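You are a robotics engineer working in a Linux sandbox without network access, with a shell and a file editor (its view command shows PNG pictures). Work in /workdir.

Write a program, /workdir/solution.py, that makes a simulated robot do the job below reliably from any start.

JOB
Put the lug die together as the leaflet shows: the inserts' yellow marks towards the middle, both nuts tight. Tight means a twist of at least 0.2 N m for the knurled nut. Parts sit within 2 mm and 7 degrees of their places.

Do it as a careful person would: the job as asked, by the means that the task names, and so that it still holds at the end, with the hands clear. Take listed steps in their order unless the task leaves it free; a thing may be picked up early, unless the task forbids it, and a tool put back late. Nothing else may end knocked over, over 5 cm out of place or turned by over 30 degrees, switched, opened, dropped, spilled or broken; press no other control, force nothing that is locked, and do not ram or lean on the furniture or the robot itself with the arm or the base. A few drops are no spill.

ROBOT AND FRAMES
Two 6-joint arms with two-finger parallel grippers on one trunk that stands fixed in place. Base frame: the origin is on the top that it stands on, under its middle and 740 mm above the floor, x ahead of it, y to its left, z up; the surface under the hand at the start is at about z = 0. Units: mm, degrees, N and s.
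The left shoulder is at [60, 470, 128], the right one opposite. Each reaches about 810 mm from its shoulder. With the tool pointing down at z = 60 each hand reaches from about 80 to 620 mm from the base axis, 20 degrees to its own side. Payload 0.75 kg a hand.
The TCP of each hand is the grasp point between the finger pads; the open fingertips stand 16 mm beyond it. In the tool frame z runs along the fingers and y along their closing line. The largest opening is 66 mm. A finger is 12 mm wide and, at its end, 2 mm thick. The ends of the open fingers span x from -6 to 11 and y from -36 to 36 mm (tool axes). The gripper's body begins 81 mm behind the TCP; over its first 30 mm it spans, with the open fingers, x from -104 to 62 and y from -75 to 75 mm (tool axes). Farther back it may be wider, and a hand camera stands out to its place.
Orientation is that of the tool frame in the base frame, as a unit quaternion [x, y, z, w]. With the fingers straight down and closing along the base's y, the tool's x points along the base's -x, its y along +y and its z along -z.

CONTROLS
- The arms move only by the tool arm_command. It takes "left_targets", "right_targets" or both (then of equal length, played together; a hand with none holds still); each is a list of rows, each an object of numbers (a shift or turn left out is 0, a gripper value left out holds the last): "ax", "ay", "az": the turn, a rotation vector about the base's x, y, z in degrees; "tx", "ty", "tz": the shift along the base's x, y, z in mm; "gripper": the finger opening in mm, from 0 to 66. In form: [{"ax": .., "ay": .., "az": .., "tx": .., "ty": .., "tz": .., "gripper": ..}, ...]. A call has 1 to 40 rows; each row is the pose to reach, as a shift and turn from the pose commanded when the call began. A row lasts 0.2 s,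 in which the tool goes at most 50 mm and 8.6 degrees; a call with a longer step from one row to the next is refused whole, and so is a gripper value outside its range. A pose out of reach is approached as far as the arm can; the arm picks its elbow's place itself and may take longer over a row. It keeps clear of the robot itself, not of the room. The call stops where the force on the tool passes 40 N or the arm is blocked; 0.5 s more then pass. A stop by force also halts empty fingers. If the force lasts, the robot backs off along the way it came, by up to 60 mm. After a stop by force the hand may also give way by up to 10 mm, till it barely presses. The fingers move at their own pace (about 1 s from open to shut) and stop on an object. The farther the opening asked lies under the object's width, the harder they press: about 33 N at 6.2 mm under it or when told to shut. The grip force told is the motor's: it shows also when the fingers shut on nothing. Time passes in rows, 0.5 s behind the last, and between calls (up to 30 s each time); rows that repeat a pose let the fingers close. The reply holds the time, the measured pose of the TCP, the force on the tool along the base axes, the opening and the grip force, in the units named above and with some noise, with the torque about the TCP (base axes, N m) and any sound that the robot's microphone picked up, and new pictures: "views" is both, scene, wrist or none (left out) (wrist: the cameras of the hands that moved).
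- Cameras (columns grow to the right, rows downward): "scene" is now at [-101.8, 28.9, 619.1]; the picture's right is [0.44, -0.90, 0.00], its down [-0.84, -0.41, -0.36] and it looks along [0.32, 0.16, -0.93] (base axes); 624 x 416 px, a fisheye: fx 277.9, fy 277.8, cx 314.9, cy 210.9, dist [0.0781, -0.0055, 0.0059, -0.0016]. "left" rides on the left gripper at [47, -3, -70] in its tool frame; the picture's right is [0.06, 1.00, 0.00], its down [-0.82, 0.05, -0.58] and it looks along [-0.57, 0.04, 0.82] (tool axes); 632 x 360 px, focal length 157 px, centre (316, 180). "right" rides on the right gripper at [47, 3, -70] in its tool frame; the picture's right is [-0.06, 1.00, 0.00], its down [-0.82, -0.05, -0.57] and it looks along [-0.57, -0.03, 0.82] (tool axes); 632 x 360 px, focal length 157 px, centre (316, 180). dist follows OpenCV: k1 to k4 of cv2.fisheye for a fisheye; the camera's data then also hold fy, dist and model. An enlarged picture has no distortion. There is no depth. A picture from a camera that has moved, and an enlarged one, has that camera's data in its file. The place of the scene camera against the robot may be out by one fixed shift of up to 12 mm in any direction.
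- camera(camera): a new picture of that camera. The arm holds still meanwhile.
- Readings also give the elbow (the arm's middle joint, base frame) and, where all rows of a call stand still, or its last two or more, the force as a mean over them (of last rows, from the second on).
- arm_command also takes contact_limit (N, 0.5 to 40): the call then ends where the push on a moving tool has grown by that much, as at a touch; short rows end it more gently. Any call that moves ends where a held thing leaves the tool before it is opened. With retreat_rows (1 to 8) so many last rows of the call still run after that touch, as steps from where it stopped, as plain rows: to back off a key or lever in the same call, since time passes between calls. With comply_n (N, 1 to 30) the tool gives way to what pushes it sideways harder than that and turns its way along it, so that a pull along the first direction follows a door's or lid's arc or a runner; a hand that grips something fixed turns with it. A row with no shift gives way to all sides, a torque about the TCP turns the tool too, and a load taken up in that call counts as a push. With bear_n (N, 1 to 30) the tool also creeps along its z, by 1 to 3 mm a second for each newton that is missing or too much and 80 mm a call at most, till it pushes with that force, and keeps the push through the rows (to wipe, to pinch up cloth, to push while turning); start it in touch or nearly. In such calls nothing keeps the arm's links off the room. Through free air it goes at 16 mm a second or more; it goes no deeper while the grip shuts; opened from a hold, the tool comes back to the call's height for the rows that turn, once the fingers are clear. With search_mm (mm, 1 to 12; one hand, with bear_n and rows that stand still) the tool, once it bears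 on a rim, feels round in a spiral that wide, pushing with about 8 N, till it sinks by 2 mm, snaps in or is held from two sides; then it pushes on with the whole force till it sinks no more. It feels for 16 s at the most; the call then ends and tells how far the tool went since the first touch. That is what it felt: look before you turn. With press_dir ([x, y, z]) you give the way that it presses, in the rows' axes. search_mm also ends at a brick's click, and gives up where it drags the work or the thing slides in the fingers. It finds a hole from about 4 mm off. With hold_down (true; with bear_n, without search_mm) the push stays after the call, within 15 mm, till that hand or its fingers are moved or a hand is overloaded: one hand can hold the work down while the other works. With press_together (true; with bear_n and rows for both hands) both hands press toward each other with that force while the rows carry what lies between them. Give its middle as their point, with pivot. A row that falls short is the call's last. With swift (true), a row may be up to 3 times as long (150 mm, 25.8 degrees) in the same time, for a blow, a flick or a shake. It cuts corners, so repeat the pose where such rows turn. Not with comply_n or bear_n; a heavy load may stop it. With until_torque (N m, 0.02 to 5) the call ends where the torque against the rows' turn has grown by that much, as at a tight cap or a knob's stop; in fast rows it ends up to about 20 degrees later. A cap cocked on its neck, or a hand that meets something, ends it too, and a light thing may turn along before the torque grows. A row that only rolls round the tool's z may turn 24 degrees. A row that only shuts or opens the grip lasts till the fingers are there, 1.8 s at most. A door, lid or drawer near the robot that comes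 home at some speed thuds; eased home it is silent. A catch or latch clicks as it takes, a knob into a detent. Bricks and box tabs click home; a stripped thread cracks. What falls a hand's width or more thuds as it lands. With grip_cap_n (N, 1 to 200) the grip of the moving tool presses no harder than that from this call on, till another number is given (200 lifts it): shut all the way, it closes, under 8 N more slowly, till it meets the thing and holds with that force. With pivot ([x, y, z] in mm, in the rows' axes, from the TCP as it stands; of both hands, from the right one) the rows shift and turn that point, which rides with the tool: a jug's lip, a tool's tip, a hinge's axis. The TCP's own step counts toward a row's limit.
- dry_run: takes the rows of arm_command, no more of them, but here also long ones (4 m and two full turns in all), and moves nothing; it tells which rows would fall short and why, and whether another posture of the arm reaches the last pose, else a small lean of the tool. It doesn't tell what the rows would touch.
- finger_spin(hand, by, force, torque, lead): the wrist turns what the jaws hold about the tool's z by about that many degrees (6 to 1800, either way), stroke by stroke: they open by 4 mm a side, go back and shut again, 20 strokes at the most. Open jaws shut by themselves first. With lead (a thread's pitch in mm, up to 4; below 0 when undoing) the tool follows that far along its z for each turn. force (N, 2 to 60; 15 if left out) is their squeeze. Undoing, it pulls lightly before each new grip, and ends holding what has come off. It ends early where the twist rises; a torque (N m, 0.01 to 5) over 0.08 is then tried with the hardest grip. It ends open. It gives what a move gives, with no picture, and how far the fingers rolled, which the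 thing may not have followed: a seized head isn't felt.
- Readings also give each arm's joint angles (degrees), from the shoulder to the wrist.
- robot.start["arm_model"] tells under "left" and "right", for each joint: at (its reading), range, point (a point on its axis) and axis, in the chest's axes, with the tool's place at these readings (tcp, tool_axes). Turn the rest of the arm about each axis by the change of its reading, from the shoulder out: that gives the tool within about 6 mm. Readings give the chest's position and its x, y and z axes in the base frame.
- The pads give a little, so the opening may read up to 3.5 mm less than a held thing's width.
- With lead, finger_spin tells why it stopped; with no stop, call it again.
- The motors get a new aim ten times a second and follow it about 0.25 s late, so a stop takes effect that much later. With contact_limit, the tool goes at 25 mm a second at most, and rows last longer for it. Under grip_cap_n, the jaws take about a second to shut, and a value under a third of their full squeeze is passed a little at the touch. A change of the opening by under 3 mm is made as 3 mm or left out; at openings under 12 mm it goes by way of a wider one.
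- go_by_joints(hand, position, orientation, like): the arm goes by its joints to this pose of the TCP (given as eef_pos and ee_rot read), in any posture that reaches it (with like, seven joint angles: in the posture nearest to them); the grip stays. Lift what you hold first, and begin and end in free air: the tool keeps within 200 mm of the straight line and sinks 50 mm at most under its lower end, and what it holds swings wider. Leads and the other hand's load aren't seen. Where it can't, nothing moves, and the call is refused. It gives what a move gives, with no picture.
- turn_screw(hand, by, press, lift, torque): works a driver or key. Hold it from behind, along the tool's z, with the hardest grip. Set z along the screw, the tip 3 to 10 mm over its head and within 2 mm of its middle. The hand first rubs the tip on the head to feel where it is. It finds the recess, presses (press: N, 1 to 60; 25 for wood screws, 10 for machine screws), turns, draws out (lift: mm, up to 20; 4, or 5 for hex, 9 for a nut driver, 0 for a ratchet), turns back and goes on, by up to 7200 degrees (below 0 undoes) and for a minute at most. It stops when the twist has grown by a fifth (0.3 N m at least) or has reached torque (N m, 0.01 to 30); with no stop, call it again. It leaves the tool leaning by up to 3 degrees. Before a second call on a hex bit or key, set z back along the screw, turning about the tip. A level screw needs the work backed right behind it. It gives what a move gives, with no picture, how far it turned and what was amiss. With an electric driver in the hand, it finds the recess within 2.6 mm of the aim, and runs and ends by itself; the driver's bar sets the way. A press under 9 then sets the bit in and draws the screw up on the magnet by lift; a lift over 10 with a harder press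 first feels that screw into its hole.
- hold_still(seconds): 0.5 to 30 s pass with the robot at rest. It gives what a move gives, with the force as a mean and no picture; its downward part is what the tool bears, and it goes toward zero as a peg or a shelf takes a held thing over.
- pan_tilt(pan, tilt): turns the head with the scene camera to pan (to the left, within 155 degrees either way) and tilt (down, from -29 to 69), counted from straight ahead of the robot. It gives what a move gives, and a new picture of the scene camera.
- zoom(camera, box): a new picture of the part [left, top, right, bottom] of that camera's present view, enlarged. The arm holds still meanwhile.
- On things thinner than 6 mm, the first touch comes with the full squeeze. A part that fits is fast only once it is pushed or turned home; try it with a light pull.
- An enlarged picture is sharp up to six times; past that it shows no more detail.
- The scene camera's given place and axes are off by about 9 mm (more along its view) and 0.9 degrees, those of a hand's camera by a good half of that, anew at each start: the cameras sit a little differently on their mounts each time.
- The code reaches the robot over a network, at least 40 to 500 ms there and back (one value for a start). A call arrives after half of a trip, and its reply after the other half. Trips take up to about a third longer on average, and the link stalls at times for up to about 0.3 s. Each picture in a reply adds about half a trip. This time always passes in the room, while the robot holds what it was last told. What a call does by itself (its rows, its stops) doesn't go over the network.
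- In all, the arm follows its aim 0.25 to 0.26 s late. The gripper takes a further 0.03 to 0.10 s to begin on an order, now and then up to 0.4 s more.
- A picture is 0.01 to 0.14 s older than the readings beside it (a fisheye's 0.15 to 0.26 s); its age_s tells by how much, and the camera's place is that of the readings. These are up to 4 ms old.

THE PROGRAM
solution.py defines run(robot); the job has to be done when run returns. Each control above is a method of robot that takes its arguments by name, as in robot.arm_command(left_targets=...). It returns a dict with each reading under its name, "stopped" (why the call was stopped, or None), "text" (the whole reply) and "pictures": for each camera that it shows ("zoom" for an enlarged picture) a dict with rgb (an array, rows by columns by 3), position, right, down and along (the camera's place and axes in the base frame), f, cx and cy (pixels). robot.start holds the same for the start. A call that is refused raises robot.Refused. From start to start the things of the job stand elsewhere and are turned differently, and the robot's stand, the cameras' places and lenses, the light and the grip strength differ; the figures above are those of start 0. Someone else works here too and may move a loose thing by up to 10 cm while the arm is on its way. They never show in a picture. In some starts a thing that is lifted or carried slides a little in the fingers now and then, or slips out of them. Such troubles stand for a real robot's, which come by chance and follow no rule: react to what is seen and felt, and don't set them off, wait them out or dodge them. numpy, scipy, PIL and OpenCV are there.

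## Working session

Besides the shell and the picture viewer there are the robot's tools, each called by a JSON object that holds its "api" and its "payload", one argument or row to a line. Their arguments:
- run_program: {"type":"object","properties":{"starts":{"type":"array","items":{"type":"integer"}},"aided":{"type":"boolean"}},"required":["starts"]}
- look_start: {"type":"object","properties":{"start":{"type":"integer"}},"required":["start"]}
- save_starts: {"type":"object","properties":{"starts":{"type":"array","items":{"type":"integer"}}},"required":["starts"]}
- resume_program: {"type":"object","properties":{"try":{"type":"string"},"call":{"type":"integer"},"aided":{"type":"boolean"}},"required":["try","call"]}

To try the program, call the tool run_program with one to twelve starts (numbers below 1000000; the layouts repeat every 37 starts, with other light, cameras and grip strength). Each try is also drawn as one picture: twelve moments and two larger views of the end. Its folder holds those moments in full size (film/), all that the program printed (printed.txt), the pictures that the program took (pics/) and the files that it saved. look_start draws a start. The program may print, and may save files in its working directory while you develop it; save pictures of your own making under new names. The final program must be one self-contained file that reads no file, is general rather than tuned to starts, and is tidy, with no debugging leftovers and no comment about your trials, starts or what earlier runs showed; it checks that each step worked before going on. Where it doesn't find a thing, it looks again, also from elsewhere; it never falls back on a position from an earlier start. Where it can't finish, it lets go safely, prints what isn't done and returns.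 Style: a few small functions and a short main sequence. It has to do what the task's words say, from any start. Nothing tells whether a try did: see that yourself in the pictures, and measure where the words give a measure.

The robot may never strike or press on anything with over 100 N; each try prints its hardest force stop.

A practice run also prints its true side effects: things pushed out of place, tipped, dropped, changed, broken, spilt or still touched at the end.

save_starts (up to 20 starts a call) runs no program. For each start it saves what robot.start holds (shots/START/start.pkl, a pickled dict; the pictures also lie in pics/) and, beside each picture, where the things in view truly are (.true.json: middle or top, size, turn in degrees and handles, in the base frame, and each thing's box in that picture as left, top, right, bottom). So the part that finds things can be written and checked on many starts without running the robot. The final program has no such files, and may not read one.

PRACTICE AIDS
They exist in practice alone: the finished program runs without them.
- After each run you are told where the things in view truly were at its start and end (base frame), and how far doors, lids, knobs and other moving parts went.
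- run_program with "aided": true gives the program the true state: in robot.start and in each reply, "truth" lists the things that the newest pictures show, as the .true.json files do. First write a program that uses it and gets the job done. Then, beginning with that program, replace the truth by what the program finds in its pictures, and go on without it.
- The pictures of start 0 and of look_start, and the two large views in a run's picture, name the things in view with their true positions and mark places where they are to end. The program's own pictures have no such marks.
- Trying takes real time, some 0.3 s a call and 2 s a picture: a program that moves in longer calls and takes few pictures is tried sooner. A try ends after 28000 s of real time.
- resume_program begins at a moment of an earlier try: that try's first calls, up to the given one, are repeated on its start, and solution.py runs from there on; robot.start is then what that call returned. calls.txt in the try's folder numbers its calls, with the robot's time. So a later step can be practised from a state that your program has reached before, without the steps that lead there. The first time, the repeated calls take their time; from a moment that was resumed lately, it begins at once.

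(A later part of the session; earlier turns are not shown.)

```bash
cd /workdir && wc -l src/*.py && cat fin.sh mk.sh ed.py && cat src/a_geometry.py src/b_parts.py
```

```text
  205 src/a_geometry.py
  158 src/b_parts.py
  268 src/c_vision.py
  312 src/d_arm.py
  645 src/e_job.py
  139 src/z_dev.py
 1727 total
#!/bin/bash
cd /workdir; cat src/[a-e]_*.py | python3 -c "import sys; print(sys.stdin.read().rstrip())" > solution.py; python3 -c "import ast;ast.parse(open('solution.py').read())" && wc -l solution.py
#!/bin/bash
# usage: mk.sh LAST [RESUME_STATE]
cd /workdir; cat src/[a-e]_*.py src/z_dev.py > solution.py
echo "LAST = ${1:-99}" >> solution.py; echo "RESUME = '${2:+/workdir/runs/$2}'" >> solution.py
python3 -c "import ast;ast.parse(open('solution.py').read())" && wc -l solution.py
def rep(path, old, new, count=1):
    s = open(path).read()
    assert s.count(old) >= 1, (path, old)
    assert count != 1 or s.count(old) == 1, ('many', path, old)
    open(path, 'w').write(s.replace(old, new))
def sub(path, start, end, new):
    s = open(path).read(); a = s.index(start); b = s.index(end, a + 1) if end else len(s)
    open(path, 'w').write(s[:a] + new + s[b:])
A, B, C, D, E, Z = ['/workdir/src/' + n + '.py' for n in ('a_geometry', 'b_parts', 'c_vision', 'd_arm', 'e_job', 'z_dev')]
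"""Puts the lug die together in the leaflet's order.

The head camera maps the table, each arm is calibrated by looking at a large part, and every
pick and placement is aimed by fitting edge models of the parts to the hand camera's pictures.
Units are mm and degrees; a pose is a 4 x 4 matrix, and a part's frame lies in its underside.
"""
from contextlib import suppress
from dataclasses import dataclass, replace
from itertools import groupby, islice, product

import cv2
import numpy as np
from numpy.linalg import inv, norm
from scipy.optimize import least_squares
from scipy.spatial.transform import Rotation


class Trouble(Exception):
    """A step did not go as intended."""


# ---------------------------------------------------------------- poses

def frame(position=(0, 0, 0), turn=(0, 0, 0)):
    pose = np.eye(4)
    pose[:3, :3] = cv2.Rodrigues(np.radians(np.array(turn, float)))[0]
    pose[:3, 3] = position
    return pose


def at(x=0, y=0, z=0, yaw=0):
    return frame((x, y, z), (0, 0, yaw))


def twist(six):
    return frame(six[:3], six[3:])


def untwist(pose):
    return np.r_[pose[:3, 3], np.degrees(cv2.Rodrigues(pose[:3, :3].copy())[0].ravel())]


def apply(pose, points):
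    return np.asarray(points, float) @ pose[:3, :3].T + pose[:3, 3]


def between(start, end):
    """Shift and turn from one pose to another, in the outer frame's axes."""
    return np.r_[end[:3, 3] - start[:3, 3], untwist(end @ inv(start))[3:]]


def shifted(pose, six):
    out = frame(turn=six[3:]) @ pose
    out[:3, 3] = pose[:3, 3] + six[:3]
    return out


def raised(pose, height):
    return at(z=height) @ pose


def beyond(vector, zone):
    """What is left of the vector outside a zone round nought."""
    return vector * max(0, 1 - zone / (norm(vector) + 1e-9))


def level(pose, z=0):
    return at(pose[0, 3], pose[1, 3], z, np.degrees(np.arctan2(pose[1, 0], pose[0, 0])))


DOWN = frame(turn=(0, 180, 0))


# ---------------------------------------------------------------- shapes

def line(a, b, step=2.0):
    """Edge samples as rows of point and direction."""
    a, b = np.array(a, float), np.array(b, float)
    n = max(2, round(norm(b - a) / step))
    return np.c_[a + np.outer((np.arange(n) + .5) / n, b - a), np.tile((b - a) / norm(b - a), (n, 1))]


def ring(x, y, z, r):
    a = np.linspace(0, 2 * np.pi, int(16 + 2 * r), endpoint=False)
    return np.c_[x + r * np.cos(a), y + r * np.sin(a), z + 0 * a, -np.sin(a), np.cos(a), 0 * a]


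def corners(z, length, width, x=0, y=0):
    return [(x + i * length / 2, y + j * width / 2, z) for i, j in ((1, 1), (-1, 1), (-1, -1), (1, -1))]


def loop(points, step=2.0):
    return np.vstack([line(points[i - 1], point, step) for i, point in enumerate(points)])


def cuboid(length, width, height):
    low, high = corners(0, length, width), corners(height, length, width)
    return np.vstack([loop(low, 4), loop(high), *map(line, low, high)])


def block(x0, x1, y0, y1, z0, z1):
    """A convex solid: planes whose rows times (x, y, z, 1) are all negative inside."""
    return np.c_[np.r_[np.eye(3), -np.eye(3)], [-x1, -y1, -z1, x0, y0, z0]]


def slab(length, width, height):
    return block(-length / 2, length / 2, -width / 2, width / 2, 0, height)


class Shape:
    """Edges, convex solids, and upright rods given as (x, y, z0, z1, r0, r1)."""

    def __init__(self, edges=(), solids=(), rods=()):
        self.edges = np.vstack([np.zeros((0, 6)), *edges])
        self.solids, self.rods = list(solids), list(rods)

    def __add__(self, other):
        return Shape([self.edges, other.edges], self.solids + other.solids, self.rods + other.rods)

    def moved(self, pose):
        edges = np.c_[apply(pose, self.edges[:, :3]), self.edges[:, 3:] @ pose[:3, :3].T]
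        rods = [(*apply(pose, (x, y, z0)), apply(pose, (x, y, z1))[2], r0, r1)
                for x, y, z0, z1, r0, r1 in self.rods]
        return Shape([edges], [planes @ inv(pose) for planes in self.solids], rods)

    def points(self):
        """Points all over the edges and rods."""
        rings = [ring(x, y, z0 + t * (z1 - z0), r0 + t * (r1 - r0))[::2] for x, y, z0, z1, r0, r1 in self.rods
                 for t in np.linspace(0, 1, int((z1 - z0) / 8) + 2)]
        return np.vstack([self.edges, *rings])[:, :3]

    def outline(self, eye):
        """The edges, and the rods' flanks as seen from the eye."""
        out = [self.edges]
        for x, y, z0, z1, r0, r1 in self.rods:
            cos = (r0 + (r1 - r0) * (eye[2] - z0) / (z1 - z0)) / (np.hypot(eye[0] - x, eye[1] - y) + 1e-6)
            for side in (1, -1) if abs(cos) < .97 else ():
                a = np.arctan2(eye[1] - y, eye[0] - x) + side * np.arccos(cos)
                out.append(line((x + r0 * np.cos(a), y + r0 * np.sin(a), z0),
                                (x + r1 * np.cos(a), y + r1 * np.sin(a), z1), 1.5))
        return np.vstack(out)

    def hides(self, points, eye, slack=.2):
        rays = eye - points + 1e-7
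        hidden = np.zeros(len(points), bool)
        for planes in self.solids:
            rate = rays @ planes[:, :3].T
            t = -(points @ planes[:, :3].T + planes[:, 3] + slack) / rate
            hidden |= np.where(rate < 0, t, 0).max(1) < np.where(rate > 0, t, 1).min(1)
        for x, y, z0, z1, r0, r1 in self.rods:
            a, b = (z0 + slack - points[:, 2]) / rays[:, 2], (z1 - slack - points[:, 2]) / rays[:, 2]
            first, last = np.maximum(np.minimum(a, b), 0), np.minimum(np.maximum(a, b), 1)
            off = points[:, :2] - (x, y)
            t = np.clip(-(off * rays[:, :2]).sum(1) / (rays[:, :2] ** 2).sum(1), first, last)
            radius = r0 + (r1 - r0) * (points[:, 2] + t * rays[:, 2] - z0) / (z1 - z0) - slack
            hidden |= (first < last) & (norm(off + t[:, None] * rays[:, :2], axis=1) < radius)
        return hidden

    def distance(self, points):
        """About how near the points come to the solids; negative inside."""
        return min((points @ planes[:, :3].T + planes[:, 3]).max(1).min(initial=99) for planes in self.solids)


class Tipped(Shape):
    """A shape in a pose in which its rods are not upright."""

    def __init__(self, shape, pose):
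        moved = shape.moved(pose)
        super().__init__([moved.edges], moved.solids)
        self.upright, self.pose = shape, pose

    def outline(self, eye):
        return Shape([self.upright.outline(apply(inv(self.pose), eye))]).moved(self.pose).edges

    def hides(self, points, eye):
        return self.upright.hides(apply(inv(self.pose), points), apply(inv(self.pose), eye))


def plate(length, width, height, *edges, rods=()):
    return Shape([cuboid(length, width, height), *edges], [slab(length, width, height)], rods)


def turned(*steps, rings=()):
    """A round part from (z0, z1, r0, r1) sections and (z, r) rims."""
    return Shape([ring(0, 0, z, r) for z, r in rings], rods=[(0, 0, *step) for step in steps])


TIP, PAD = 15.5, 3.0  # the fingertips' z and the pads' middle x, in the tool frame


def fingers(gap, margin=0.0):
    solids = []
    for s in (1, -1):
        planes = np.array([(0, -s, 0, gap / 2), (0, s, .43, -gap / 2 - 1.5 - .43 * TIP), (0, s, 0, -gap / 2 - 25),
                           (1, 0, .2, -8.5 - .2 * TIP), (-1, 0, .36, -2.5 - .36 * TIP), (0, 0, 1, -TIP), (0, 0, -1, -85)])
        solids.append(planes / norm(planes[:, :3], axis=1, keepdims=True) - (0, 0, 0, margin))
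    return Shape(solids=solids)


PALM = Shape(solids=[block(-36, 34, -60, 60, -85, -48), block(-28, 28, -75, 75, -112, -80),
                     block(28, 62, -14, 14, -100, -66), block(-104, -28, -32, 32, -150, -103),
                     block(-36, 36, -36, 36, -240, -110)])
OPEN_HAND = PALM + fingers(66)


# ---------------------------------------------------------------- the parts

BOTH = (1, -1)
PIN_PLACES = [(26.5 * i, 13 * j) for i, j in product(BOTH, BOTH)]
BASE_TOP, POCKET = 17.0, 7.0
GREY, DARK, BRASS, BLUE = (.33, 1.1), (.2, .75), (1.3, 9), (-9, -.18)
ROUND, HALF_TURN, ONE_WAY = range(0, 360, 15), (0, 180), (0,)


@dataclass
class Kind:
    shape: Shape
    turns: tuple          # turns about z that leave it the same
    face: tuple = None    # length, width and height of the face by which it is found on the mat
    tone: tuple = None    # that face's range of log red/blue, counted from the mat's
    count: int = 1
    width: float = 0      # between the fingers
    tips: float = 0       # height of the fingertips over its underside when held
    mass: float = 0       # kg
    righted: str = None   # for a fallen part: what it is once it has been turned a stage towards upright,
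    stage: object = None  # and the pose of that one's frame in its own

    def span(self, grasp):
        """The width between the fingers, which may also close along its length."""
        return self.width if abs(grasp[1, 1]) > .5 else self.face[0]

    def opening(self, grasp=DOWN):
        return min(66., max(13., self.span(grasp) + 10.))

    @property
    def large(self):
        return bool(self.face) and self.face[0] >= 100

    @property
    def hover(self):
        """How far the hand rises from a grip for the fingertips to be well over the part."""
        return self.shape.points()[:, 2].max() - self.tips + 24

    def grasps(self, detour):
        """The ways to hold it, as (lean about the closing line, tool pose in its frame)."""
        spins = HALF_TURN if self.turns is ONE_WAY else ONE_WAY
        if detour and self.turns is not ROUND and self.face[0] < 50 and not self.righted:
            spins = range(0, 360, 90)
        ways = product((0, 15, -15, 30, -30), spins)
        if self.righted and not detour:
            lean = untwist(self.stage)[4] - 45
            ways = (lean, 0), (-lean, 180)
        for lean, spin in ways:
            lift = 5.5 * abs(np.sin(np.radians(lean))) * (self.tips > 0)
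            yield lean, at(z=self.tips + lift, yaw=spin) @ frame(turn=(0, lean, 0)) @ DOWN @ at(-PAD, 0, -TIP)


def base_shape():
    uprights = [(s * x, s * y, top, r, tip) for s in BOTH for x, y, top, r, tip in
                ((63, 0, 86, 3.95, 3.1), (40.5, 0, 51, 2.9, 2.2), (63, 18, 25.5, 2.4, 1.45))]
    return plate(180, 85, BASE_TOP, *[ring(x, y, top, tip) for x, y, top, _, tip in uprights],
                 rods=[(x, y, BASE_TOP, top - 1.2, r, r) for x, y, top, r, _ in uprights])


def holder_shape():
    edges = [cuboid(150, 54, 14), loop(corners(14, 86, 43)), *[ring(63 * s, 0, 14, 4.4) for s in BOTH],
             *[ring(x, y, POCKET, 2.7) for x, y in PIN_PLACES]]
    return Shape(edges, [slab(150, 54, POCKET), block(43, 75, -27, 27, 0, 14), block(-75, -43, -27, 27, 0, 14),
                         block(-75, 75, 21.5, 27, 0, 14), block(-75, 75, -27, -21.5, 0, 14)])


def insert_shape():
    edges = [cuboid(31.65, 40.65, 16), ring(0, 13, 16, 2.6), ring(0, -13, 13, 2.6), ring(0, 4.4, 13, 2.85),
             loop(corners(16, 12, 29.6, 0, -3.8)), loop(corners(16, 6.2, 12.4, 11.8, 9.3), 1)]
    return Shape(edges, [slab(32, 41, 13), block(6, 16, -20.5, 20.5, 0, 16), block(-16, -6, -20.5, 20.5, 0, 16)])


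KINDS = {
    'die base': Kind(base_shape(), HALF_TURN, (180, 85, BASE_TOP), GREY),
    'pin stand': Kind(plate(135, 75, 14, *[ring(-49.5 + 33 * i, 20, 14, 4.6) for i in range(4)],
                            *[ring(-49.5 + 33 * i, -20, 14, 2.9) for i in range(2)], ring(35, -20, 14, 4.5)),
                      ONE_WAY, (135, 75, 14), GREY),
    'holder plate': Kind(holder_shape(), HALF_TURN, (150, 54, 14), GREY, 1, 54, 2, .67),
    'ejector plate': Kind(plate(99.75, 49.75, 10, *[ring(40.5 * s, 0, 10, 3.3) for s in BOTH],
                                *[ring(x, y, 10, 4.4) for x, y in PIN_PLACES]),
                          HALF_TURN, (100, 50, 10), BRASS, 1, 50, 1.5, .4),
    'washer rest': Kind(plate(100, 40, 4.7, rods=[(25 * s, 0, 4.7, 14, 5, 5) for s in BOTH]),
                        HALF_TURN, (100, 40, 4), GREY),
    'insert': Kind(insert_shape(), ONE_WAY, (32, 41, 16), (.33, 9), 2, 41, 9, .15),
    'rail': Kind(plate(21.45, 55.45, 34, ring(0, 0, 34, 4.4), *[ring(0, 18 * s, 34, 2.9) for s in BOTH]),
                 HALF_TURN, (22, 56, 34), DARK, 2, 56, 16, .3),
    'runner block': Kind(plate(19.75, 40.75, 16, ring(0, 0, 16, 4.4)), HALF_TURN, (20, 41, 16), BRASS, 1, 41, 9, .1),
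    'nut': Kind(turned((0, 12, 8, 8), (12, 22, 13.6, 13.6), rings=[(22, 13.85), (22, 4.3), (12, 13.85)]),
                ROUND, (27, 27, 22), BRASS, 2, 27, 11),
    'spring': Kind(turned((1, 22, 6, 6), rings=[(22.5, 6.1), (22.5, 3.6), (1, 6.1)]),
                   ROUND, (12, 12, 20), BLUE, 2, 12, 14.5),
    'sprue cone': Kind(turned(rings=[(30.6, 2)]), ROUND, (4, 4, 30), (.3, 1.1), 1, 12, 11),
    'ejector pin': Kind(turned((.5, 7, 3.95, 3.95), (7, 50, 2, 2), rings=[(7, 3.95), (.5, 3.95), (51, 1.35)]),
                        ROUND, width=4, tips=24),
    'core pin': Kind(turned((1, 5, 2.3, 2.3), (18, 23, 2.3, 2.3), rings=[(24, 1.7), (.8, 2.3)]), ROUND, width=5, tips=15),
    'washer': Kind(turned((0, 2, 8.95, 8.95), rings=[(2, 8.95), (2, 4.5)]), ROUND, width=17.5, tips=-4),
}


def fallen(name, shape, middle, states):
    """Kinds for a part that has tipped over about its y; it is gripped at the height middle of its own frame."""
    kinds, poses = {}, {name: at()}
    for state, (tilt, turns, face, righted) in states.items():
        pose = frame(turn=(0, tilt, 0)) @ at(z=-middle)
        poses[state] = pose = raised(pose, -apply(pose, shape.points())[:, 2].min())
        kinds[state] = replace(KINDS[name], shape=Tipped(shape, pose), turns=turns, face=face, count=0, righted=righted,
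                               tips=max(1.5, apply(pose, (0, 0, middle))[2] - 6.5), stage=pose @ inv(poses[righted]))
    return kinds


NUT_UNDERSIDE = turned(rings=[(0, 8), (0, 4.3)])
FALLEN = {
    'rail': fallen('rail', plate(21.45, 55.45, 34), 17, {'rail on its side': (90, HALF_TURN, (34, 56, 22), 'rail')}),
    'spring': fallen('spring', turned((1, 22, 6, 6), rings=[(22.5, 6.1), (.5, 6.1)]), 11.5,
                     {'spring on its side': (90, HALF_TURN, (23, 12, 8), 'spring')}),
    'nut': fallen('nut', KINDS['nut'].shape + NUT_UNDERSIDE, 17, {
        'nut aslant': (65, ONE_WAY, (26, 27, 14), 'nut'),
        'nut on its side': (90, ONE_WAY, (26, 27, 14), 'nut'),
        'nut upside down': (180, ROUND, (27, 27, 10), 'nut on its side')}),
}
KINDS.update(state for states in FALLEN.values() for state in states.items())
STOCK = {
    'pin stand': [('ejector pin', at(-49.5 + 33 * i, 20, 6)) for i in range(4)]
    + [('core pin', at(-49.5 + 33 * i, -20, 5)) for i in range(2)],
    'washer rest': [('washer', at(25 * s, 0, 14)) for s in BOTH],
}
LEAFLET = Shape([line((.51 * z, -210, z), (.51 * z, 210, z), 8) for z in range(0, 266, 12)])
LEAFLET_RIM = Shape([loop([(0, -210, 0), (0, 210, 0), (135, 210, 265), (135, -210, 265)], 4)])
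POLE_FOOT = Shape([ring(6, 0, 4, 53.5)])
POLE = POLE_FOOT + Shape([ring(6, 0, 45, 50), *[ring(6 - .2 * z, 0, z, 28) for z in range(50, 400, 12)]])
OCTAGON = [110 * np.array([np.cos(a), np.sin(a), 0]) for a in np.radians(np.arange(22.5, 360, 45))]
ARM_FOOT = [Shape([loop([corner + (0, 0, z) for corner in OCTAGON], 8) for z in (0, 8)]),
            Shape([ring(0, 0, z, 80)[::3] for z in range(30, 190, 15)]),
            Shape([loop(corners(z, 150, 120, -135), 15) for z in (0, 35, 70)])]
KEEP_OUT = Shape([ring(0, 0, z, np.interp(z, (30, 150), (130, 80)))[::4] for z in range(0, 190, 15)])  # round an arm's foot
WALL = Shape([line((0, -600, z), (0, 600, z), 20) for z in range(60, 330, 20)])
LEFT_WALL, BEHIND_LEAFLET = 572, 195  # the bench stands in a corner
ROBOT = [POLE, *[piece.moved(at(60, 470 * s)) for piece in ARM_FOOT for s in BOTH]]


class Thing:
    """A part on the mat, or in a host, in whose frame its place is then given."""

    def __init__(self, name, place, host=None):
        self.name, self.kind, self.place, self.host = name, KINDS[name], place, host
        self.guests = [Thing(guest, pose, self) for guest, pose in STOCK.get(name, ())]

    @property
    def pose(self):
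        return self.host.pose @ self.place if self.host else self.place

    @property
    def shape(self):
        """With its guests. The runner block can slide in its pocket, so it only blocks the sight."""
        shapes = [(guest.name, guest.kind.shape.moved(guest.place)) for guest in self.guests]
        return sum((Shape(solids=shape.solids) if name == 'runner block' else shape for name, shape in shapes), self.kind.shape)
```

```bash
cd /workdir && cat src/c_vision.py
```

```text
# ---------------------------------------------------------------- fitting shapes to pictures

def camera_pose(picture):
    pose = frame(picture['position'])
    u, _, v = np.linalg.svd(np.c_[picture['right'], picture['down'], picture['along']])
    pose[:3, :3] = u @ v
    return pose


class View:
    """A pinhole picture, its camera's pose, and the (shape, pose) pairs that may block the sight."""

    def __init__(self, picture, pose, blockers=()):
        self.rgb, self.f, self.pose, self.blockers = picture['rgb'], picture['f'], pose, list(blockers)
        self.centre = np.array([picture['cx'], picture['cy']]) - .5
        self.gradients = {}

    def project(self, points):
        local = apply(inv(self.pose), points)
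        return local[..., :2] / np.maximum(local[..., 2:], 1e-3) * self.f + self.centre

    def ground(self, pixel, z):
        ray = self.pose[:3, :3] @ np.r_[(pixel - self.centre) / self.f, 1]
        return self.pose[:3, 3] + ray * (z - self.pose[2, 3]) / ray[2]

    def contrast(self, pixels, normals, blur):
        """Edge strength across each normal, at a row of pixels for each."""
        if blur not in self.gradients:
            image = cv2.GaussianBlur(np.log(self.rgb.astype('f4') + 30), (0, 0), blur)
            self.gradients[blur] = [cv2.Sobel(image, cv2.CV_32F, *d, scale=2500 * blur).astype('i2') for d in ((1, 0), (0, 1))]
        gx, gy = (cv2.remap(g, pixels.astype('f4'), None, cv2.INTER_LINEAR) for g in self.gradients[blur])
        nx, ny = normals.T.astype('f4')[..., None, None] / 500
        return np.maximum(norm(gx * nx + gy * ny, axis=2) - .7 * norm(gx * ny - gy * nx, axis=2), 0)

    def visible(self, shape, pose):
        """The shape's edge points that show, with their pixels and the edges' normals there."""
        eye = self.pose[:3, 3]
        edges = shape.outline(apply(inv(pose), eye))
        pixels = self.project(apply(pose, edges[:, :3]))
        keep = ((pixels > 3) & (pixels < np.array(self.rgb.shape[1::-1]) - 4)).all(1)
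        for other, place in [(shape, pose), *self.blockers]:
            keep[keep] = ~other.hides(apply(inv(place) @ pose, edges[keep, :3]), apply(inv(place), eye))
        edges, pixels = edges[keep], pixels[keep]
        along = self.project(apply(pose, edges[:, :3] + .1 * edges[:, 3:])) - pixels
        return edges[:, :3], pixels, along[:, ::-1] * (1, -1) / (norm(along, axis=1, keepdims=True) + 1e-9)

    def nearest_edges(self, pixels, normals, reach):
        """For each pixel, the offset along its normal to an edge of the picture, and a weight."""
        t = np.linspace(-reach, reach, 2 * int(min(reach * 1.5, 20)) + 1)
        g = self.contrast(pixels[:, None] + t[:, None] * normals[:, None], normals, 1.0 if reach < 7 else 1.5)
        peak = (g[:, 1:-1] >= g[:, :-2]) & (g[:, 1:-1] > g[:, 2:])
        k = np.argmax(peak * g[:, 1:-1] / (g[:, 1:-1] + 2.5) * np.exp(-1.5 * (t[1:-1] / reach) ** 2), 1)
        i = np.arange(len(k))
        a, b, c = g[i, k], g[i, k + 1], g[i, k + 2]
        offset = t[k + 1] + (t[1] - t[0]) * np.clip((a - c) / np.minimum(2 * (a - 2 * b + c), -1e-6), -.5, .5)
        return offset, peak[i, k] * np.clip((b - .4) / 2, 0, 1)

    def sweep(self, shape, pose, reach, yaws=(0,)):
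        """Slides the shape in its plane by up to reach mm; gives the pose that meets most edges."""
        scale = self.f / apply(inv(self.pose), pose[:3, 3])[2]
        blur = max(1.5, round(reach * scale / 16))
        steps = np.arange(-reach, reach + .01, blur / scale)
        slides = np.array([(x, y, 0) for x, y in product(steps, steps) if np.hypot(x, y) <= reach])
        best, found = -1, pose
        for guess in (pose @ at(yaw=yaw) for yaw in yaws):
            points, _, normals = self.visible(shape, guess)
            if len(points) < 5:
                continue
            thin = slice(None, None, max(1, len(points) // 150))
            g = self.contrast(self.project(apply(guess, points[thin, None] + slides)), normals[thin], blur)
            score = (g / (g + 2.5)).mean(0) * (1 - .15 * (norm(slides, axis=1) / reach) ** 2)
            if score.max() > best:
                best, found = score.max(), guess @ at(*slides[score.argmax()])
        return found

    def fit(self, shape, prior, sigma, reach=0, yaws=(0,)):
        """The shape's pose near a prior (sigma: its doubt in the shape's axes), and the share of edges met."""
        pose = self.sweep(shape, prior, reach, yaws) if reach else prior
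        belief = np.diag(1 / np.square(sigma))
        grain = max(1, self.f / norm(pose[:3, 3] - self.pose[:3, 3]) / 4.5)
        for span in np.array([12, 8, 6, 4, 3, 3]) * grain:
            points, pixels, normals = self.visible(shape, pose)
            if len(points) < 5:
                return prior, 0.0
            offset, weight = self.nearest_edges(pixels, normals, span)
            slope = np.stack([((self.project(apply(pose @ twist(d * .01), points)) - pixels) * normals).sum(1) * 100
                              for d in np.eye(6)], 1)
            pull, step = belief @ untwist(inv(pose) @ prior), np.zeros(6)
            for scale in (span / 2, span / 3, span / 4, span / 4):
                w = weight / (1 + ((offset - slope @ step) / max(scale, .8 * grain)) ** 2) / max(2.5, span / 2 / grain) ** 2
                step = np.linalg.solve(slope.T @ (slope * w[:, None]) + belief, slope.T @ (w * offset) + pull)
            pose = pose @ twist(step)
        return pose, np.mean(weight * (np.abs(offset - slope @ step) < 1.5 * grain))

    def find(self, shape, prior, sigma, reach, enough):
        """Fits from guesses scattered round the prior until enough of the edges are met."""
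        scatter, best = np.random.default_rng(0), (prior, 0.0)
        for attempt in range(12):
            guess = prior @ twist(scatter.normal(size=6) * sigma * .5 * (attempt > 0))
            pose, _ = self.fit(shape, guess, sigma, reach, np.linspace(-.6, .6, 3) * sigma[5])
            best = max(best, self.fit(shape, pose, sigma, 3), key=lambda fit: fit[1])
            if best[1] > enough:
                break
        return best


# ---------------------------------------------------------------- mapping the table with the head camera

MAP_SCALE, MAP_FAR, MAP_NEAR, MAP_SIDE, MAT_NEAR = 1.5, 660, -120, 500, -80
ON_MAT, NEAR_MAT = (20, 20, .05, .02, .02, 10), (20, 20, 20, 1, 1, 10)


def fisheye_pixel(picture, point):
    local = apply(inv(camera_pose(picture)), point)
    angle = np.arctan2(norm(local[:2]), local[2])
    angle *= 1 + sum(k * angle ** (2 * i + 2) for i, k in enumerate(picture['dist']))
    return np.array([picture['cx'], picture['cy']]) + picture['f'] * angle * local[:2] / norm(local[:2])


def photograph_table(robot, pan):
    """A map of the mat from enlarged pictures of the head camera."""
    whole = robot.pan_tilt(pan=pan, tilt=64)['pictures']['scene']
    tiles, size = [], np.array(whole['rgb'].shape[1::-1])
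    for x, y in product((20, 230, 480), (-340, -110, 110, 350)):
        u, v = np.clip(fisheye_pixel(whole, (x, y, 0)), 53, size - 53).astype(int).tolist()
        tiles.append(robot.zoom(camera='scene', box=[u - 53, v - 53, u + 53, v + 53])['pictures']['zoom'])
    return from_above([View(tile, camera_pose(tile)) for tile in tiles])


def from_above(tiles):
    """Views from one place, joined into one that looks straight down."""
    x, y, z = tiles[0].pose[:3, 3]
    rgb = np.zeros((int((MAP_FAR - MAP_NEAR) * MAP_SCALE), int(2 * MAP_SIDE * MAP_SCALE), 3), 'u1')
    view = View(dict(rgb=rgb, f=z * MAP_SCALE, cx=(MAP_SIDE - y) * MAP_SCALE, cy=(MAP_FAR - x) * MAP_SCALE),
                at(x, y, z, 90) @ DOWN)
    square = corners(0, z / 2, z / 2, x + z / 2, y)
    for tile in tiles:
        warp = cv2.getPerspectiveTransform(tile.project(square).astype('f4'), view.project(square).astype('f4'))
        cv2.warpPerspective(tile.rgb, warp, rgb.shape[1::-1], rgb, cv2.INTER_LINEAR, cv2.BORDER_TRANSPARENT)
    return view


def warmth_of(view):
    """Log of red over blue, counted from the mat's."""
    logs = np.log(cv2.GaussianBlur(view.rgb.astype('f4'), (0, 0), 1) + 8)
    shown = cv2.erode(cv2.dilate(view.rgb.max(2), np.ones((15, 15), 'u1')), np.ones((27, 27), 'u1')) > 0
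    warmth = logs[..., 0] - logs[..., 2]
    return (warmth - np.median(warmth[shown][::31])) * shown


def blank(warmth, view, shape, pose, margin=2):
    hull = cv2.convexHull(np.clip(view.project(apply(pose, shape.points())), -9999, 9999).astype('i4'))
    cv2.fillConvexPoly(warmth, hull, 0)
    cv2.polylines(warmth, [hull], True, 0, int(2 * margin * MAP_SCALE))


def find_leaflet(view):
    """The pose of the leaflet's foot: the near side of the one patch that is wider than any part."""
    wide = cv2.morphologyEx((warmth_of(view) > .3).astype('u1'), cv2.MORPH_OPEN, np.ones((160, 160), 'u1'))
    wide[view.project((200, 0, 0))[1].astype(int):] = 0
    hull = cv2.approxPolyDP(cv2.convexHull(cv2.findNonZero(wide)), 8, True)[:, 0] if wide.any() else []
    points = [view.ground(pixel, 0) for pixel in hull]
    sides = [sorted((points[i - 1], b), key=lambda p: p[1]) for i, b in enumerate(points) if norm(points[i - 1] - b) > 300]
    if not sides:
        raise Trouble('the leaflet is not in sight')
    a, b = min(sides, key=lambda side: side[0][0] + side[1][0])
    guess = at(*(a + b) / 2, np.degrees(np.arctan2(a[0] - b[0], b[1] - a[1])))
    return level(view.fit(LEAFLET_RIM, guess, (20, 60, .05, .02, .02, 5), 70, range(-4, 5, 2))[0])


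def warmth_on_mat(view, leaflet):
    """The warmth picture of the mat alone, without the leaflet and the robot, which has nothing blue on it."""
    warmth = warmth_of(view)
    blue = np.minimum(warmth, 0)
    wall = cv2.morphologyEx((warmth > .3).astype('u1'), cv2.MORPH_OPEN, np.ones((1, 400), 'u1'))
    warmth[wall > 0] = 0
    for shape in ROBOT:
        blank(warmth, view, shape, at(), 5)
    warmth = np.where(blue < 0, blue, warmth)
    blank(warmth, view, LEAFLET, leaflet, 6)
    warmth[int(view.project((MAT_NEAR, 0, 0))[1]):] = 0
    return warmth


def likely_places(view, warmth, kind):
    """Poses, best first, at which a patch of the kind's size and colour shows."""
    length, width, z = kind.face
    shrink = int(np.clip(width / 8, 1, 4))
    scale = view.f / (view.pose[2, 3] - z) / shrink
    patch = cv2.resize(((warmth > kind.tone[0]) & (warmth < kind.tone[1])).astype('f4'), None,
                       fx=1 / shrink, fy=1 / shrink, interpolation=cv2.INTER_AREA)
    half = int((np.hypot(length, width) / 2 + 6 + length / 25) * scale)
    v, u = np.mgrid[-half:half + 1, -half:half + 1] / scale
    yaws = [0] if kind.turns is ROUND else range(0, 180, 6)
    scores = []
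    for a in np.radians(yaws):
        out = np.hypot(u, v) - width / 2 if kind.turns is ROUND else np.maximum(
            np.abs(v * np.cos(a) + u * np.sin(a)) - length / 2, np.abs(u * np.cos(a) - v * np.sin(a)) - width / 2)
        inside, around = out < 0, np.abs(out - 3.5 - length / 25) < 2
        scores.append(cv2.filter2D(patch, -1, (inside / inside.sum() - around / around.sum()).astype('f4')))
    best, which = np.max(scores, 0), np.argmax(scores, 0)
    for _ in range(kind.count + 4):
        _, score, _, (u, v) = cv2.minMaxLoc(best)
        if score < .5:
            return
        yield at(*view.ground((np.array([u, v]) + .5) * shrink - .5, z)[:2], 0, yaws[which[v, u]]), score
        cv2.circle(best, (u, v), int(max(width, 14) * .8 * scale), 0, -1)


def candidates(view, warmth, name, doubt):
    """Things of this kind that the view may show, each with its merit."""
    kind = KINDS[name]
    yaws = (0,) if kind.turns is ROUND else (-4, -2, 0, 2, 4)
    flips = range(0, 360, 15 if kind.righted else 180) if kind.turns is ONE_WAY else (0,)
    for (guess, score), flip in product(likely_places(view, warmth, kind), flips):
        pose, met = view.fit(kind.shape, guess @ at(yaw=flip), doubt, 3 + kind.face[0] / 10 + 3 * bool(kind.righted), yaws)
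        if score + met > 1.42 and met > .55:
            yield score + met - .05 * bool(kind.righted), Thing(name, level(pose, pose[2, 3]))


def find_parts(view, warmth, name, count, doubt=ON_MAT):
    """Up to count parts of this kind, upright or fallen; what is found is blanked out of the warmth picture."""
    fits, found = [fit for state in [name, *FALLEN.get(name, ())] for fit in candidates(view, warmth, state, doubt)], []
    for _, thing in sorted(fits, key=lambda fit: -fit[0]):
        apart = all(norm(thing.pose[:3, 3] - other.pose[:3, 3]) > max(thing.kind.face[1], 10) for other in found)
        if apart and len(found) < count:
            found.append(thing)
            blank(warmth, view, thing.shape, thing.pose)
    return found


def head_camera_error(view):
    """The correction that puts the large parts flat on the mat and the pole's foot at the origin."""
    warmth = warmth_on_mat(view, find_leaflet(view))
    spots = np.array([thing.pose[:3, 3] for name, kind in KINDS.items() if kind.large
                      for thing in find_parts(view, warmth, name, 1, NEAR_MAT)])
    if len(spots) < 3:
        raise Trouble('the large parts are not in sight')
    rows = np.r_[np.c_[spots[:, :2], np.ones(len(spots))], np.diag([80, 80, .1])]
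    slope_x, slope_y, height = np.linalg.lstsq(rows, np.r_[spots[:, 2], 0, 0, 0], rcond=None)[0]
    flatten = frame((0, 0, -height), np.degrees([-slope_y, slope_x, 0]))
    foot, met = view.fit(POLE_FOOT, inv(flatten), ON_MAT, 30)
    return frame(-apply(flatten, foot[:3, 3]) * (1, 1, 0) * (met > .4)) @ flatten


def follow_die(view, warmth, die):
    """Finds the partly built die again, near where it was."""
    fits = []
    for reach, yaws in ((4, (0,)), (110, range(-24, 25, 4))):
        pose, _ = view.fit(die.shape, die.pose, ON_MAT, reach, yaws)
        fits.append(view.fit(die.shape, pose, ON_MAT, 8, (-2, 0, 2)))
    pose, met = max(fits, key=lambda fit: fit[1])
    if met < .33:
        raise Trouble('the die is not in sight')
    die.place = level(pose)
    blank(warmth, view, die.shape, die.pose)
    return die


def read_table(view, leaflet, wanted, die=None):
    """The things on the mat; wanted tells how many of each kind to look for."""
    warmth = warmth_on_mat(view, leaflet)
    things = [follow_die(view, warmth, die)] if die else []
    for name, count in wanted.items():
        things += find_parts(view, warmth, name, count) if count > 0 else []
    return things
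```

```bash
cd /workdir && cat src/d_arm.py
```

```text
# ---------------------------------------------------------------- an arm

JOINTS = [0, 1, 3, 4, 5, 6]
PLAY = np.array([.09, .85, .33, .06, .14, .08])   # how far a joint's aim must lead before the joint slides
SAG = np.array([0, -1.5, -.38, 0, 0, 0])          # aim less reading, at rest
ERROR_DOUBT = np.array([3] * 6 + [4] * 3 + [.6] * 3 + [8, 8, .5])
ROW = ('tx', 'ty', 'tz', 'ax', 'ay', 'az')
CRUISE = 115                                      # height that clears everything on the mat
EASY, STRAINED = 13.5, 14.1                       # N m on the shoulder; beyond them it can't lift


class Arm:
    """Kinematics with fitted errors (joint offsets, camera mount, foot), and moves that allow for friction."""

    def __init__(self, robot, side):
        self.robot, self.side, self.sign = robot, side, 1 if side == 'left' else -1
        model, chest = robot.start['arm_model'][side], np.array(robot.start['chest position'])
        self.zero, self.limits, self.axes = (np.array(model[key])[JOINTS] for key in ('at', 'range', 'axis'))
        self.axes /= norm(self.axes, axis=1, keepdims=True)
        self.pivots = np.array(model['point'])[JOINTS] + chest
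        self.home = frame(model['tcp'] + chest, Rotation.from_matrix(np.array(model['tool_axes']).T).as_rotvec(degrees=True))
        self.error, self.load, self.q = np.zeros(15), None, self.zero
        self.keep_out = apply(level(frame(self.pivots[0])), KEEP_OUT.points())
        self.read(robot.start)
        self.mount = inv(self.links(self.q)[-1]) @ camera_pose(robot.start['pictures'][side])

    def links(self, q):
        """The motion of each link from the model's posture, and last the tool's pose as it is read."""
        out = [np.eye(4)]
        for axis, pivot, angle in zip(self.axes, self.pivots, q - self.zero):
            turn = frame(turn=axis * angle)
            turn[:3, 3] = pivot - turn[:3, :3] @ pivot
            out.append(out[-1] @ turn)
        return out[1:] + [out[-1] @ self.home]

    def solve(self, pose, q):
        for _ in range(25):
            *links, tool = self.links(q)
            axes = np.array([link[:3, :3] @ axis for link, axis in zip(links, self.axes)])
            levers = tool[:3, 3] - [apply(link, pivot) for link, pivot in zip(links, self.pivots)]
            step = np.linalg.solve(np.r_[np.radians(np.cross(axes, levers)).T, axes.T], between(tool, pose))
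            q = q + step * min(1, 25 / (np.abs(step).max() + 1e-9))
            if np.abs(step).max() < .02:
                return q
        raise Trouble('a pose is out of reach')

    def tool(self, q=None, error=None):
        """The true pose of the tool at these joint readings."""
        q, error = self.q if q is None else q, self.error if error is None else error
        return frame(error[12:]) @ self.links(q + error[:6])[-1]

    def eye(self, q, error=None):
        error = self.error if error is None else error
        return self.tool(q, error) @ self.mount @ twist(error[6:12])

    def stretch(self, pose):
        """From the shoulder to the wrist."""
        return apply(pose, (0, 0, -200)) - self.error[12:] - self.pivots[1]

    def joints(self, pose, near=None):
        """The readings at which the tool truly has this pose."""
        if near is None:
            x, y, _ = self.stretch(pose)
            bearing, yaw = np.degrees(np.arctan2([y, -pose[0, 1]], [x, pose[1, 1]]))
            near = np.array([-self.sign * bearing, 15, 80, 0, 85, self.sign * ((yaw - bearing + 180) % 360 - 180)])
        return self.solve(frame(-self.error[12:]) @ pose, near + self.error[:6]) - self.error[:6]

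    def elbow_room(self, q):
        """How much farther the back of the upper arm may lean towards the left wall."""
        bearing, lean = np.radians(q[:2] * (-self.sign, 1))
        return LEFT_WALL - 36 - self.pivots[1, 1] - 300 * np.sin(lean) * np.sin(bearing)

    def foot_room(self, q):
        """How far the open hand is from where the robot may refuse to take it, near the arm's own foot."""
        return OPEN_HAND.distance(apply(inv(self.links(q)[-1]), self.keep_out))

    def strain(self, q, mass):
        """The torque that the arm's weight and a load put on the shoulder."""
        *links, tool = self.links(q + self.error[:6])
        elbow, wrist, hand = (np.array([apply(links[1], self.pivots[2]), *apply(tool, [(0, 0, -200), (PAD, 0, 11)])])
                              - self.pivots[1])[:, :2]
        return .00981 * (.95 * elbow + 1.3 * wrist + (.45 + mass) * hand) @ wrist / norm(wrist)

    def slack(self, pose):
        """By how much the pose is within reach, the joints' ranges and the arm's own limits; negative if it is not."""
        spare = 601 - norm(self.stretch(pose))
        if spare < 0:
            return spare
        try:
            q = self.joints(pose)
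        except Trouble:
            return -1
        return min(spare, (q - self.limits[:, 0]).min() - 7, (self.limits[:, 1] - q).min() - 7, q[4] - 15,
                   self.elbow_room(q), self.foot_room(q) + 7)

    def body(self, gap=None):
        """The hand with what it holds, in the tool frame."""
        hand = PALM + fingers(self.gap if gap is None else gap)
        return hand + self.load[0].kind.shape.moved(self.load[1]) if self.load else hand

    @property
    def mass(self):
        return self.load[0].kind.mass if self.load else 0

    def read(self, reply):
        turn = Rotation.from_quat(reply[self.side + '_ee_rot']).as_rotvec(degrees=True)
        self.q = self.solve(frame(reply[self.side + '_eef_pos'], turn), np.array(reply[self.side + '_joint angles'])[JOINTS])
        self.gap, self.aim = reply[self.side + '_finger_gap'], self.q + SAG
        self.torque, self.upthrust = abs(reply[self.side + '_torque'][2]), reply[self.side + '_wrist_force'][2]

    def grips(self, part, grasp=DOWN):
        return abs(self.gap + .8 - part.kind.span(grasp)) < 2.7

    def send(self, aims, touching=False, **row):
        """Plays joint aims. A touching move keeps its shortfall as a push; a free one counts it as sag."""
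        while aims:
            start = self.links(self.aim)[-1]
            steps = [between(start, self.links(aim)[-1]) for aim in aims[:40]]
            count = next((k for k, step in enumerate(steps) if norm(step[3:]) > 110), len(steps))
            rows = [dict(zip(ROW, step.tolist()), **row) for step in steps[:count]]
            reply = self.robot.arm_command(**{self.side + '_targets': rows})
            self.read(reply)
            if reply['stopped']:
                self.aim = self.q
                raise Trouble(f"the {self.side} arm was stopped: {reply['stopped']}")
            if touching or aims[count:]:
                self.aim = aims[count - 1]
            aims = aims[count:]

    def follow(self, path, touching=False, **row):
        """Moves through joint postures, leading each joint by its play and relaxing it at the end."""
        aims, last = [self.aim], self.q
        for q in path:
            aim = q + SAG + PLAY * np.clip((q - last) / .05, -1, 1)
            change = between(self.links(aims[-1])[-1], self.links(aim)[-1])
            swing = max(norm(change[:3]) / 36, norm(change[3:]) / 7, np.abs(aim - aims[-1]).max() / 7.5,
                        np.abs(aim - aims[-1])[:3].max() / (2.2 if self.load else 3.5))
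            aims += list(np.linspace(aims[-1], aim, int(swing) + 2)[1:])
            last = q
        self.send(aims[1:] + [aims[-1], last + SAG], touching, **row)

    def straight(self, start, end, q):
        change = between(start, end)
        path = [q]
        for share in np.linspace(0, 1, int(norm(change[:3]) / 15) + 2)[1:]:
            path.append(self.joints(shifted(start, change * share), path[-1]))
        return path[1:]

    def move(self, goal, touching=False, **row):
        self.follow(self.straight(self.tool(), goal, self.q), touching, **row)

    def nudge(self, *steps):
        """Shifts and turns the aim a little, with no allowance for friction."""
        start = self.tool(self.aim)
        self.send([self.joints(shifted(start, np.r_[step, 0, 0, 0][:6]), self.aim) for step in (*steps, steps[-1])], True)

    def miss(self, goal):
        """Where the load, or the fingertips, are against the goal."""
        point = self.load[1][:3, 3] if self.load else (PAD, 0, TIP)
        return apply(self.tool(), point) - apply(goal, point)

    def pressing(self, usual=0):
        """How much harder the hand bears down than in a free descent, whose usual reading may be given."""
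        return self.upthrust - np.clip(usual, *np.array([4, 7]) - 9.81 * self.mass)

    def sink(self, goal, floor=0, gates=(0,)):
        """Steers down to floor mm over the goal, slowly through the gates, or until held up; gives the height."""
        asked, trail, touches = 0, [], 0
        while True:
            *off, height = self.miss(goal)
            trail.append((asked, height, self.upthrust))
            stall = asked - min(then for then, was, _ in trail if was - height < 1)
            pressing = self.pressing(np.median(trail, 0)[2]) if asked else 0
            touches = touches + 1 if pressing > 4.5 else 0
            if height < floor + .5 or touches > 1 or pressing > 10 or stall > 13:
                return height
            over = next((height - gate for gate in gates if height - gate > -2), 99)
            step = min(max(1, min(over / 2.2, height - floor)), 8 if height > gates[0] else 4)
            if touches or 0 < over < 4 and norm(off) > .65:
                step = .4
            turn = between(self.tool(), goal)[3:]
            aside = -.55 * beyond(np.array(off), .5 * (over == 99))
            self.nudge(np.r_[aside, -step, .5 * beyond(turn[:2], .8), .5 * beyond(turn[2:], .2)])
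            asked += step

    def slide(self, goal, way, floor):
        """Leads the resting load along this way, pressing lightly, until it drops to floor or has passed the goal."""
        ease = max(0, self.pressing() - 4) / 2.2
        for _ in range(9):
            *off, height = self.miss(goal)
            if height < floor or off @ way > 1.2:
                return
            self.nudge(np.r_[1.5 * way - .5 * (off - off @ way * way), ease])
            ease = 0

    def rub(self, radius):
        """Leads the load to and fro in a rosette, pressing lightly, so that it drops into its holes."""
        phase = np.linspace(0, np.pi, 37)[1:]
        swing, ease = radius * np.sin(8 * phase), max(0, self.pressing()) / 2.2
        self.nudge(*np.c_[swing * np.cos(phase), swing * np.sin(phase), ease + 0 * phase,
                          0 * phase, 0 * phase, np.sin(5 * phase)])

    def grip(self, gap):
        aim = self.aim
        self.send([aim] * 3, True, gripper=float(gap))

    def roll(self, end, pace=23, **limit):
        """Turns the last joint alone to this angle; tells whether the turn was stopped."""
        turn = self.links(self.aim)[5][:3, :3] @ self.axes[5] * (end - self.q[5])
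        shares = np.linspace(0, 1, int(norm(turn) / pace) + 2)[1:]
        rows = [dict(zip(ROW[3:], (turn * share).tolist())) for share in [*shares, 1]]
        aim, reply = self.aim, self.robot.arm_command(**{self.side + '_targets': rows}, **limit)
        self.read(reply)
        if not reply['stopped']:
            self.aim[:5] = aim[:5]
        return reply['stopped']

    def drawn_in(self, pose, reach, strain=np.inf):
        """The pose, shifted towards or away from the shoulder as far as reach, strain and the wall demand."""
        x, y, z = self.stretch(pose)
        outward = np.array([x, y, 0]) / np.hypot(x, y)
        pose = frame(outward * min(0, np.sqrt(reach ** 2 - z ** 2) - np.hypot(x, y))) @ pose
        while self.strain(self.joints(pose), self.mass) > strain:
            pose = frame(outward * -5) @ pose
        while self.elbow_room(self.joints(pose)) < 0:
            pose = frame(outward * 5) @ pose
        return pose

    def at_foot(self, pose):
        return norm(pose[:2, 3] - self.pivots[0, :2]) < 138

    def above(self, pose, height):
        """The pose raised; close to the arm's own foot, also drawn back along the fingers' lean."""
        return frame((*pose[:2, 2] * -40 * self.at_foot(pose), height)) @ pose

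    def lift(self, height):
        self.move(self.drawn_in(self.above(self.tool(), height), 600))

    def aloft(self, pose):
        lowest = apply(pose, self.load[1][:3, 3] if self.load else (0, 0, TIP))[2]
        return self.drawn_in(raised(pose, max(0, CRUISE - lowest)), 555 if self.load else 585, EASY)

    def heave(self):
        """Lifts a load that is too far out for the shoulder: by the elbow first, then tucked in under the wrist."""
        start, path, bend, tuck = self.tool(), [self.q], 0, 0
        while path[-1][4] < 112:
            if bend < 30 and norm(self.stretch(self.tool(path[-1]))) < 592:
                bend += 3
            elif bend and self.strain(path[-1], self.mass) > STRAINED:
                tuck += 4
            else:
                break
            up = self.tool(self.q - (0, 0, bend, 0, 0, 0))
            wrist = apply(up, (0, 0, -200))
            path.append(self.joints(frame(wrist, between(up, start)[3:] * (1 + tuck / bend)) @ frame(-wrist) @ up, path[-1]))
        self.follow(path[1:] + [path[-1] - (0, 7, 0, 0, 0, 0), self.joints(self.aloft(start))])

    def travel(self, goal, fixtures, **row):
        """Up, across and down to the goal; across by way of an open place if the fixtures are in the way."""
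        self.move(self.aloft(self.tool()))
        start, end = self.q, self.joints(self.aloft(goal))
        hub = self.joints(at(260, 220 * self.sign, 170) @ DOWN)[:5]

        def path(*stops):
            postures = np.vstack([np.linspace(a, b, 9)[1:] for a, b in zip([start, *stops], stops)])
            return [self.joints(self.aloft(self.tool(q)), q) for q in postures]

        def room(postures):
            return min(8, *(self.body(66).distance(apply(inv(self.tool(q)), fixtures)) for q in postures))

        route = path(end)
        if room(route) < 8:
            route = max(route, path(np.r_[hub, start[5]], np.r_[hub, end[5]], end), key=room)
        self.follow(route, **row)
        self.move(goal)

    def sight(self, q):
        """What the camera would show at these readings, with the hand and its load in the way."""
        blockers = [(fingers(self.gap, .6), self.tool(q))]
        if self.load:
            blockers.append((self.load[0].kind.shape, self.tool(q) @ self.load[1]))
        return View(self.robot.start['pictures'][self.side], self.eye(q), blockers)

    def look(self, points, margin):
        """A picture enlarged to the points and a margin in mm round them."""
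        sight = self.sight(self.q)
        pixels = sight.project(points)
        size = np.array(sight.rgb.shape[1::-1])
        pad = margin * sight.f / np.median(apply(inv(sight.pose), points)[:, 2])
        low, high = np.clip(pixels.min(0) - pad, 0, size), np.clip(pixels.max(0) + pad, 0, size)
        half = size / 2 * np.clip(((high - low) / size).max(), 1 / 6, 1)
        middle = np.clip((low + high) / 2, half, size - half)
        box = np.r_[middle - half, middle + half].round().astype(int).tolist()
        picture = self.robot.zoom(camera=self.side, box=box)['pictures']['zoom']
        return View(picture, sight.pose, sight.blockers)

    def misfit(self, error, sightings, pose):
        """How far the error model is from explaining (readings, pose in the camera) of one thing."""
        offs = [untwist(inv(pose) @ self.eye(q, error) @ seen) / (.25, .25, .35, .15, .15, .1) for q, seen in sightings]
        return np.r_[np.ravel(offs), error / ERROR_DOUBT]

    def learn(self, sightings, pose):
        self.error = least_squares(self.misfit, self.error, args=(sightings, pose), loss='soft_l1', f_scale=2).x

    def insight(self, q):
        """What a sighting from this posture tells about the errors, as an information matrix."""
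        sightings = [(q, frame((0, 0, 190)))]
        pose = self.eye(q) @ sightings[0][1]
        slope = np.array([self.misfit(self.error + d * .01, sightings, pose)[:6] * 100 for d in np.eye(15)])
        return slope @ slope.T
```

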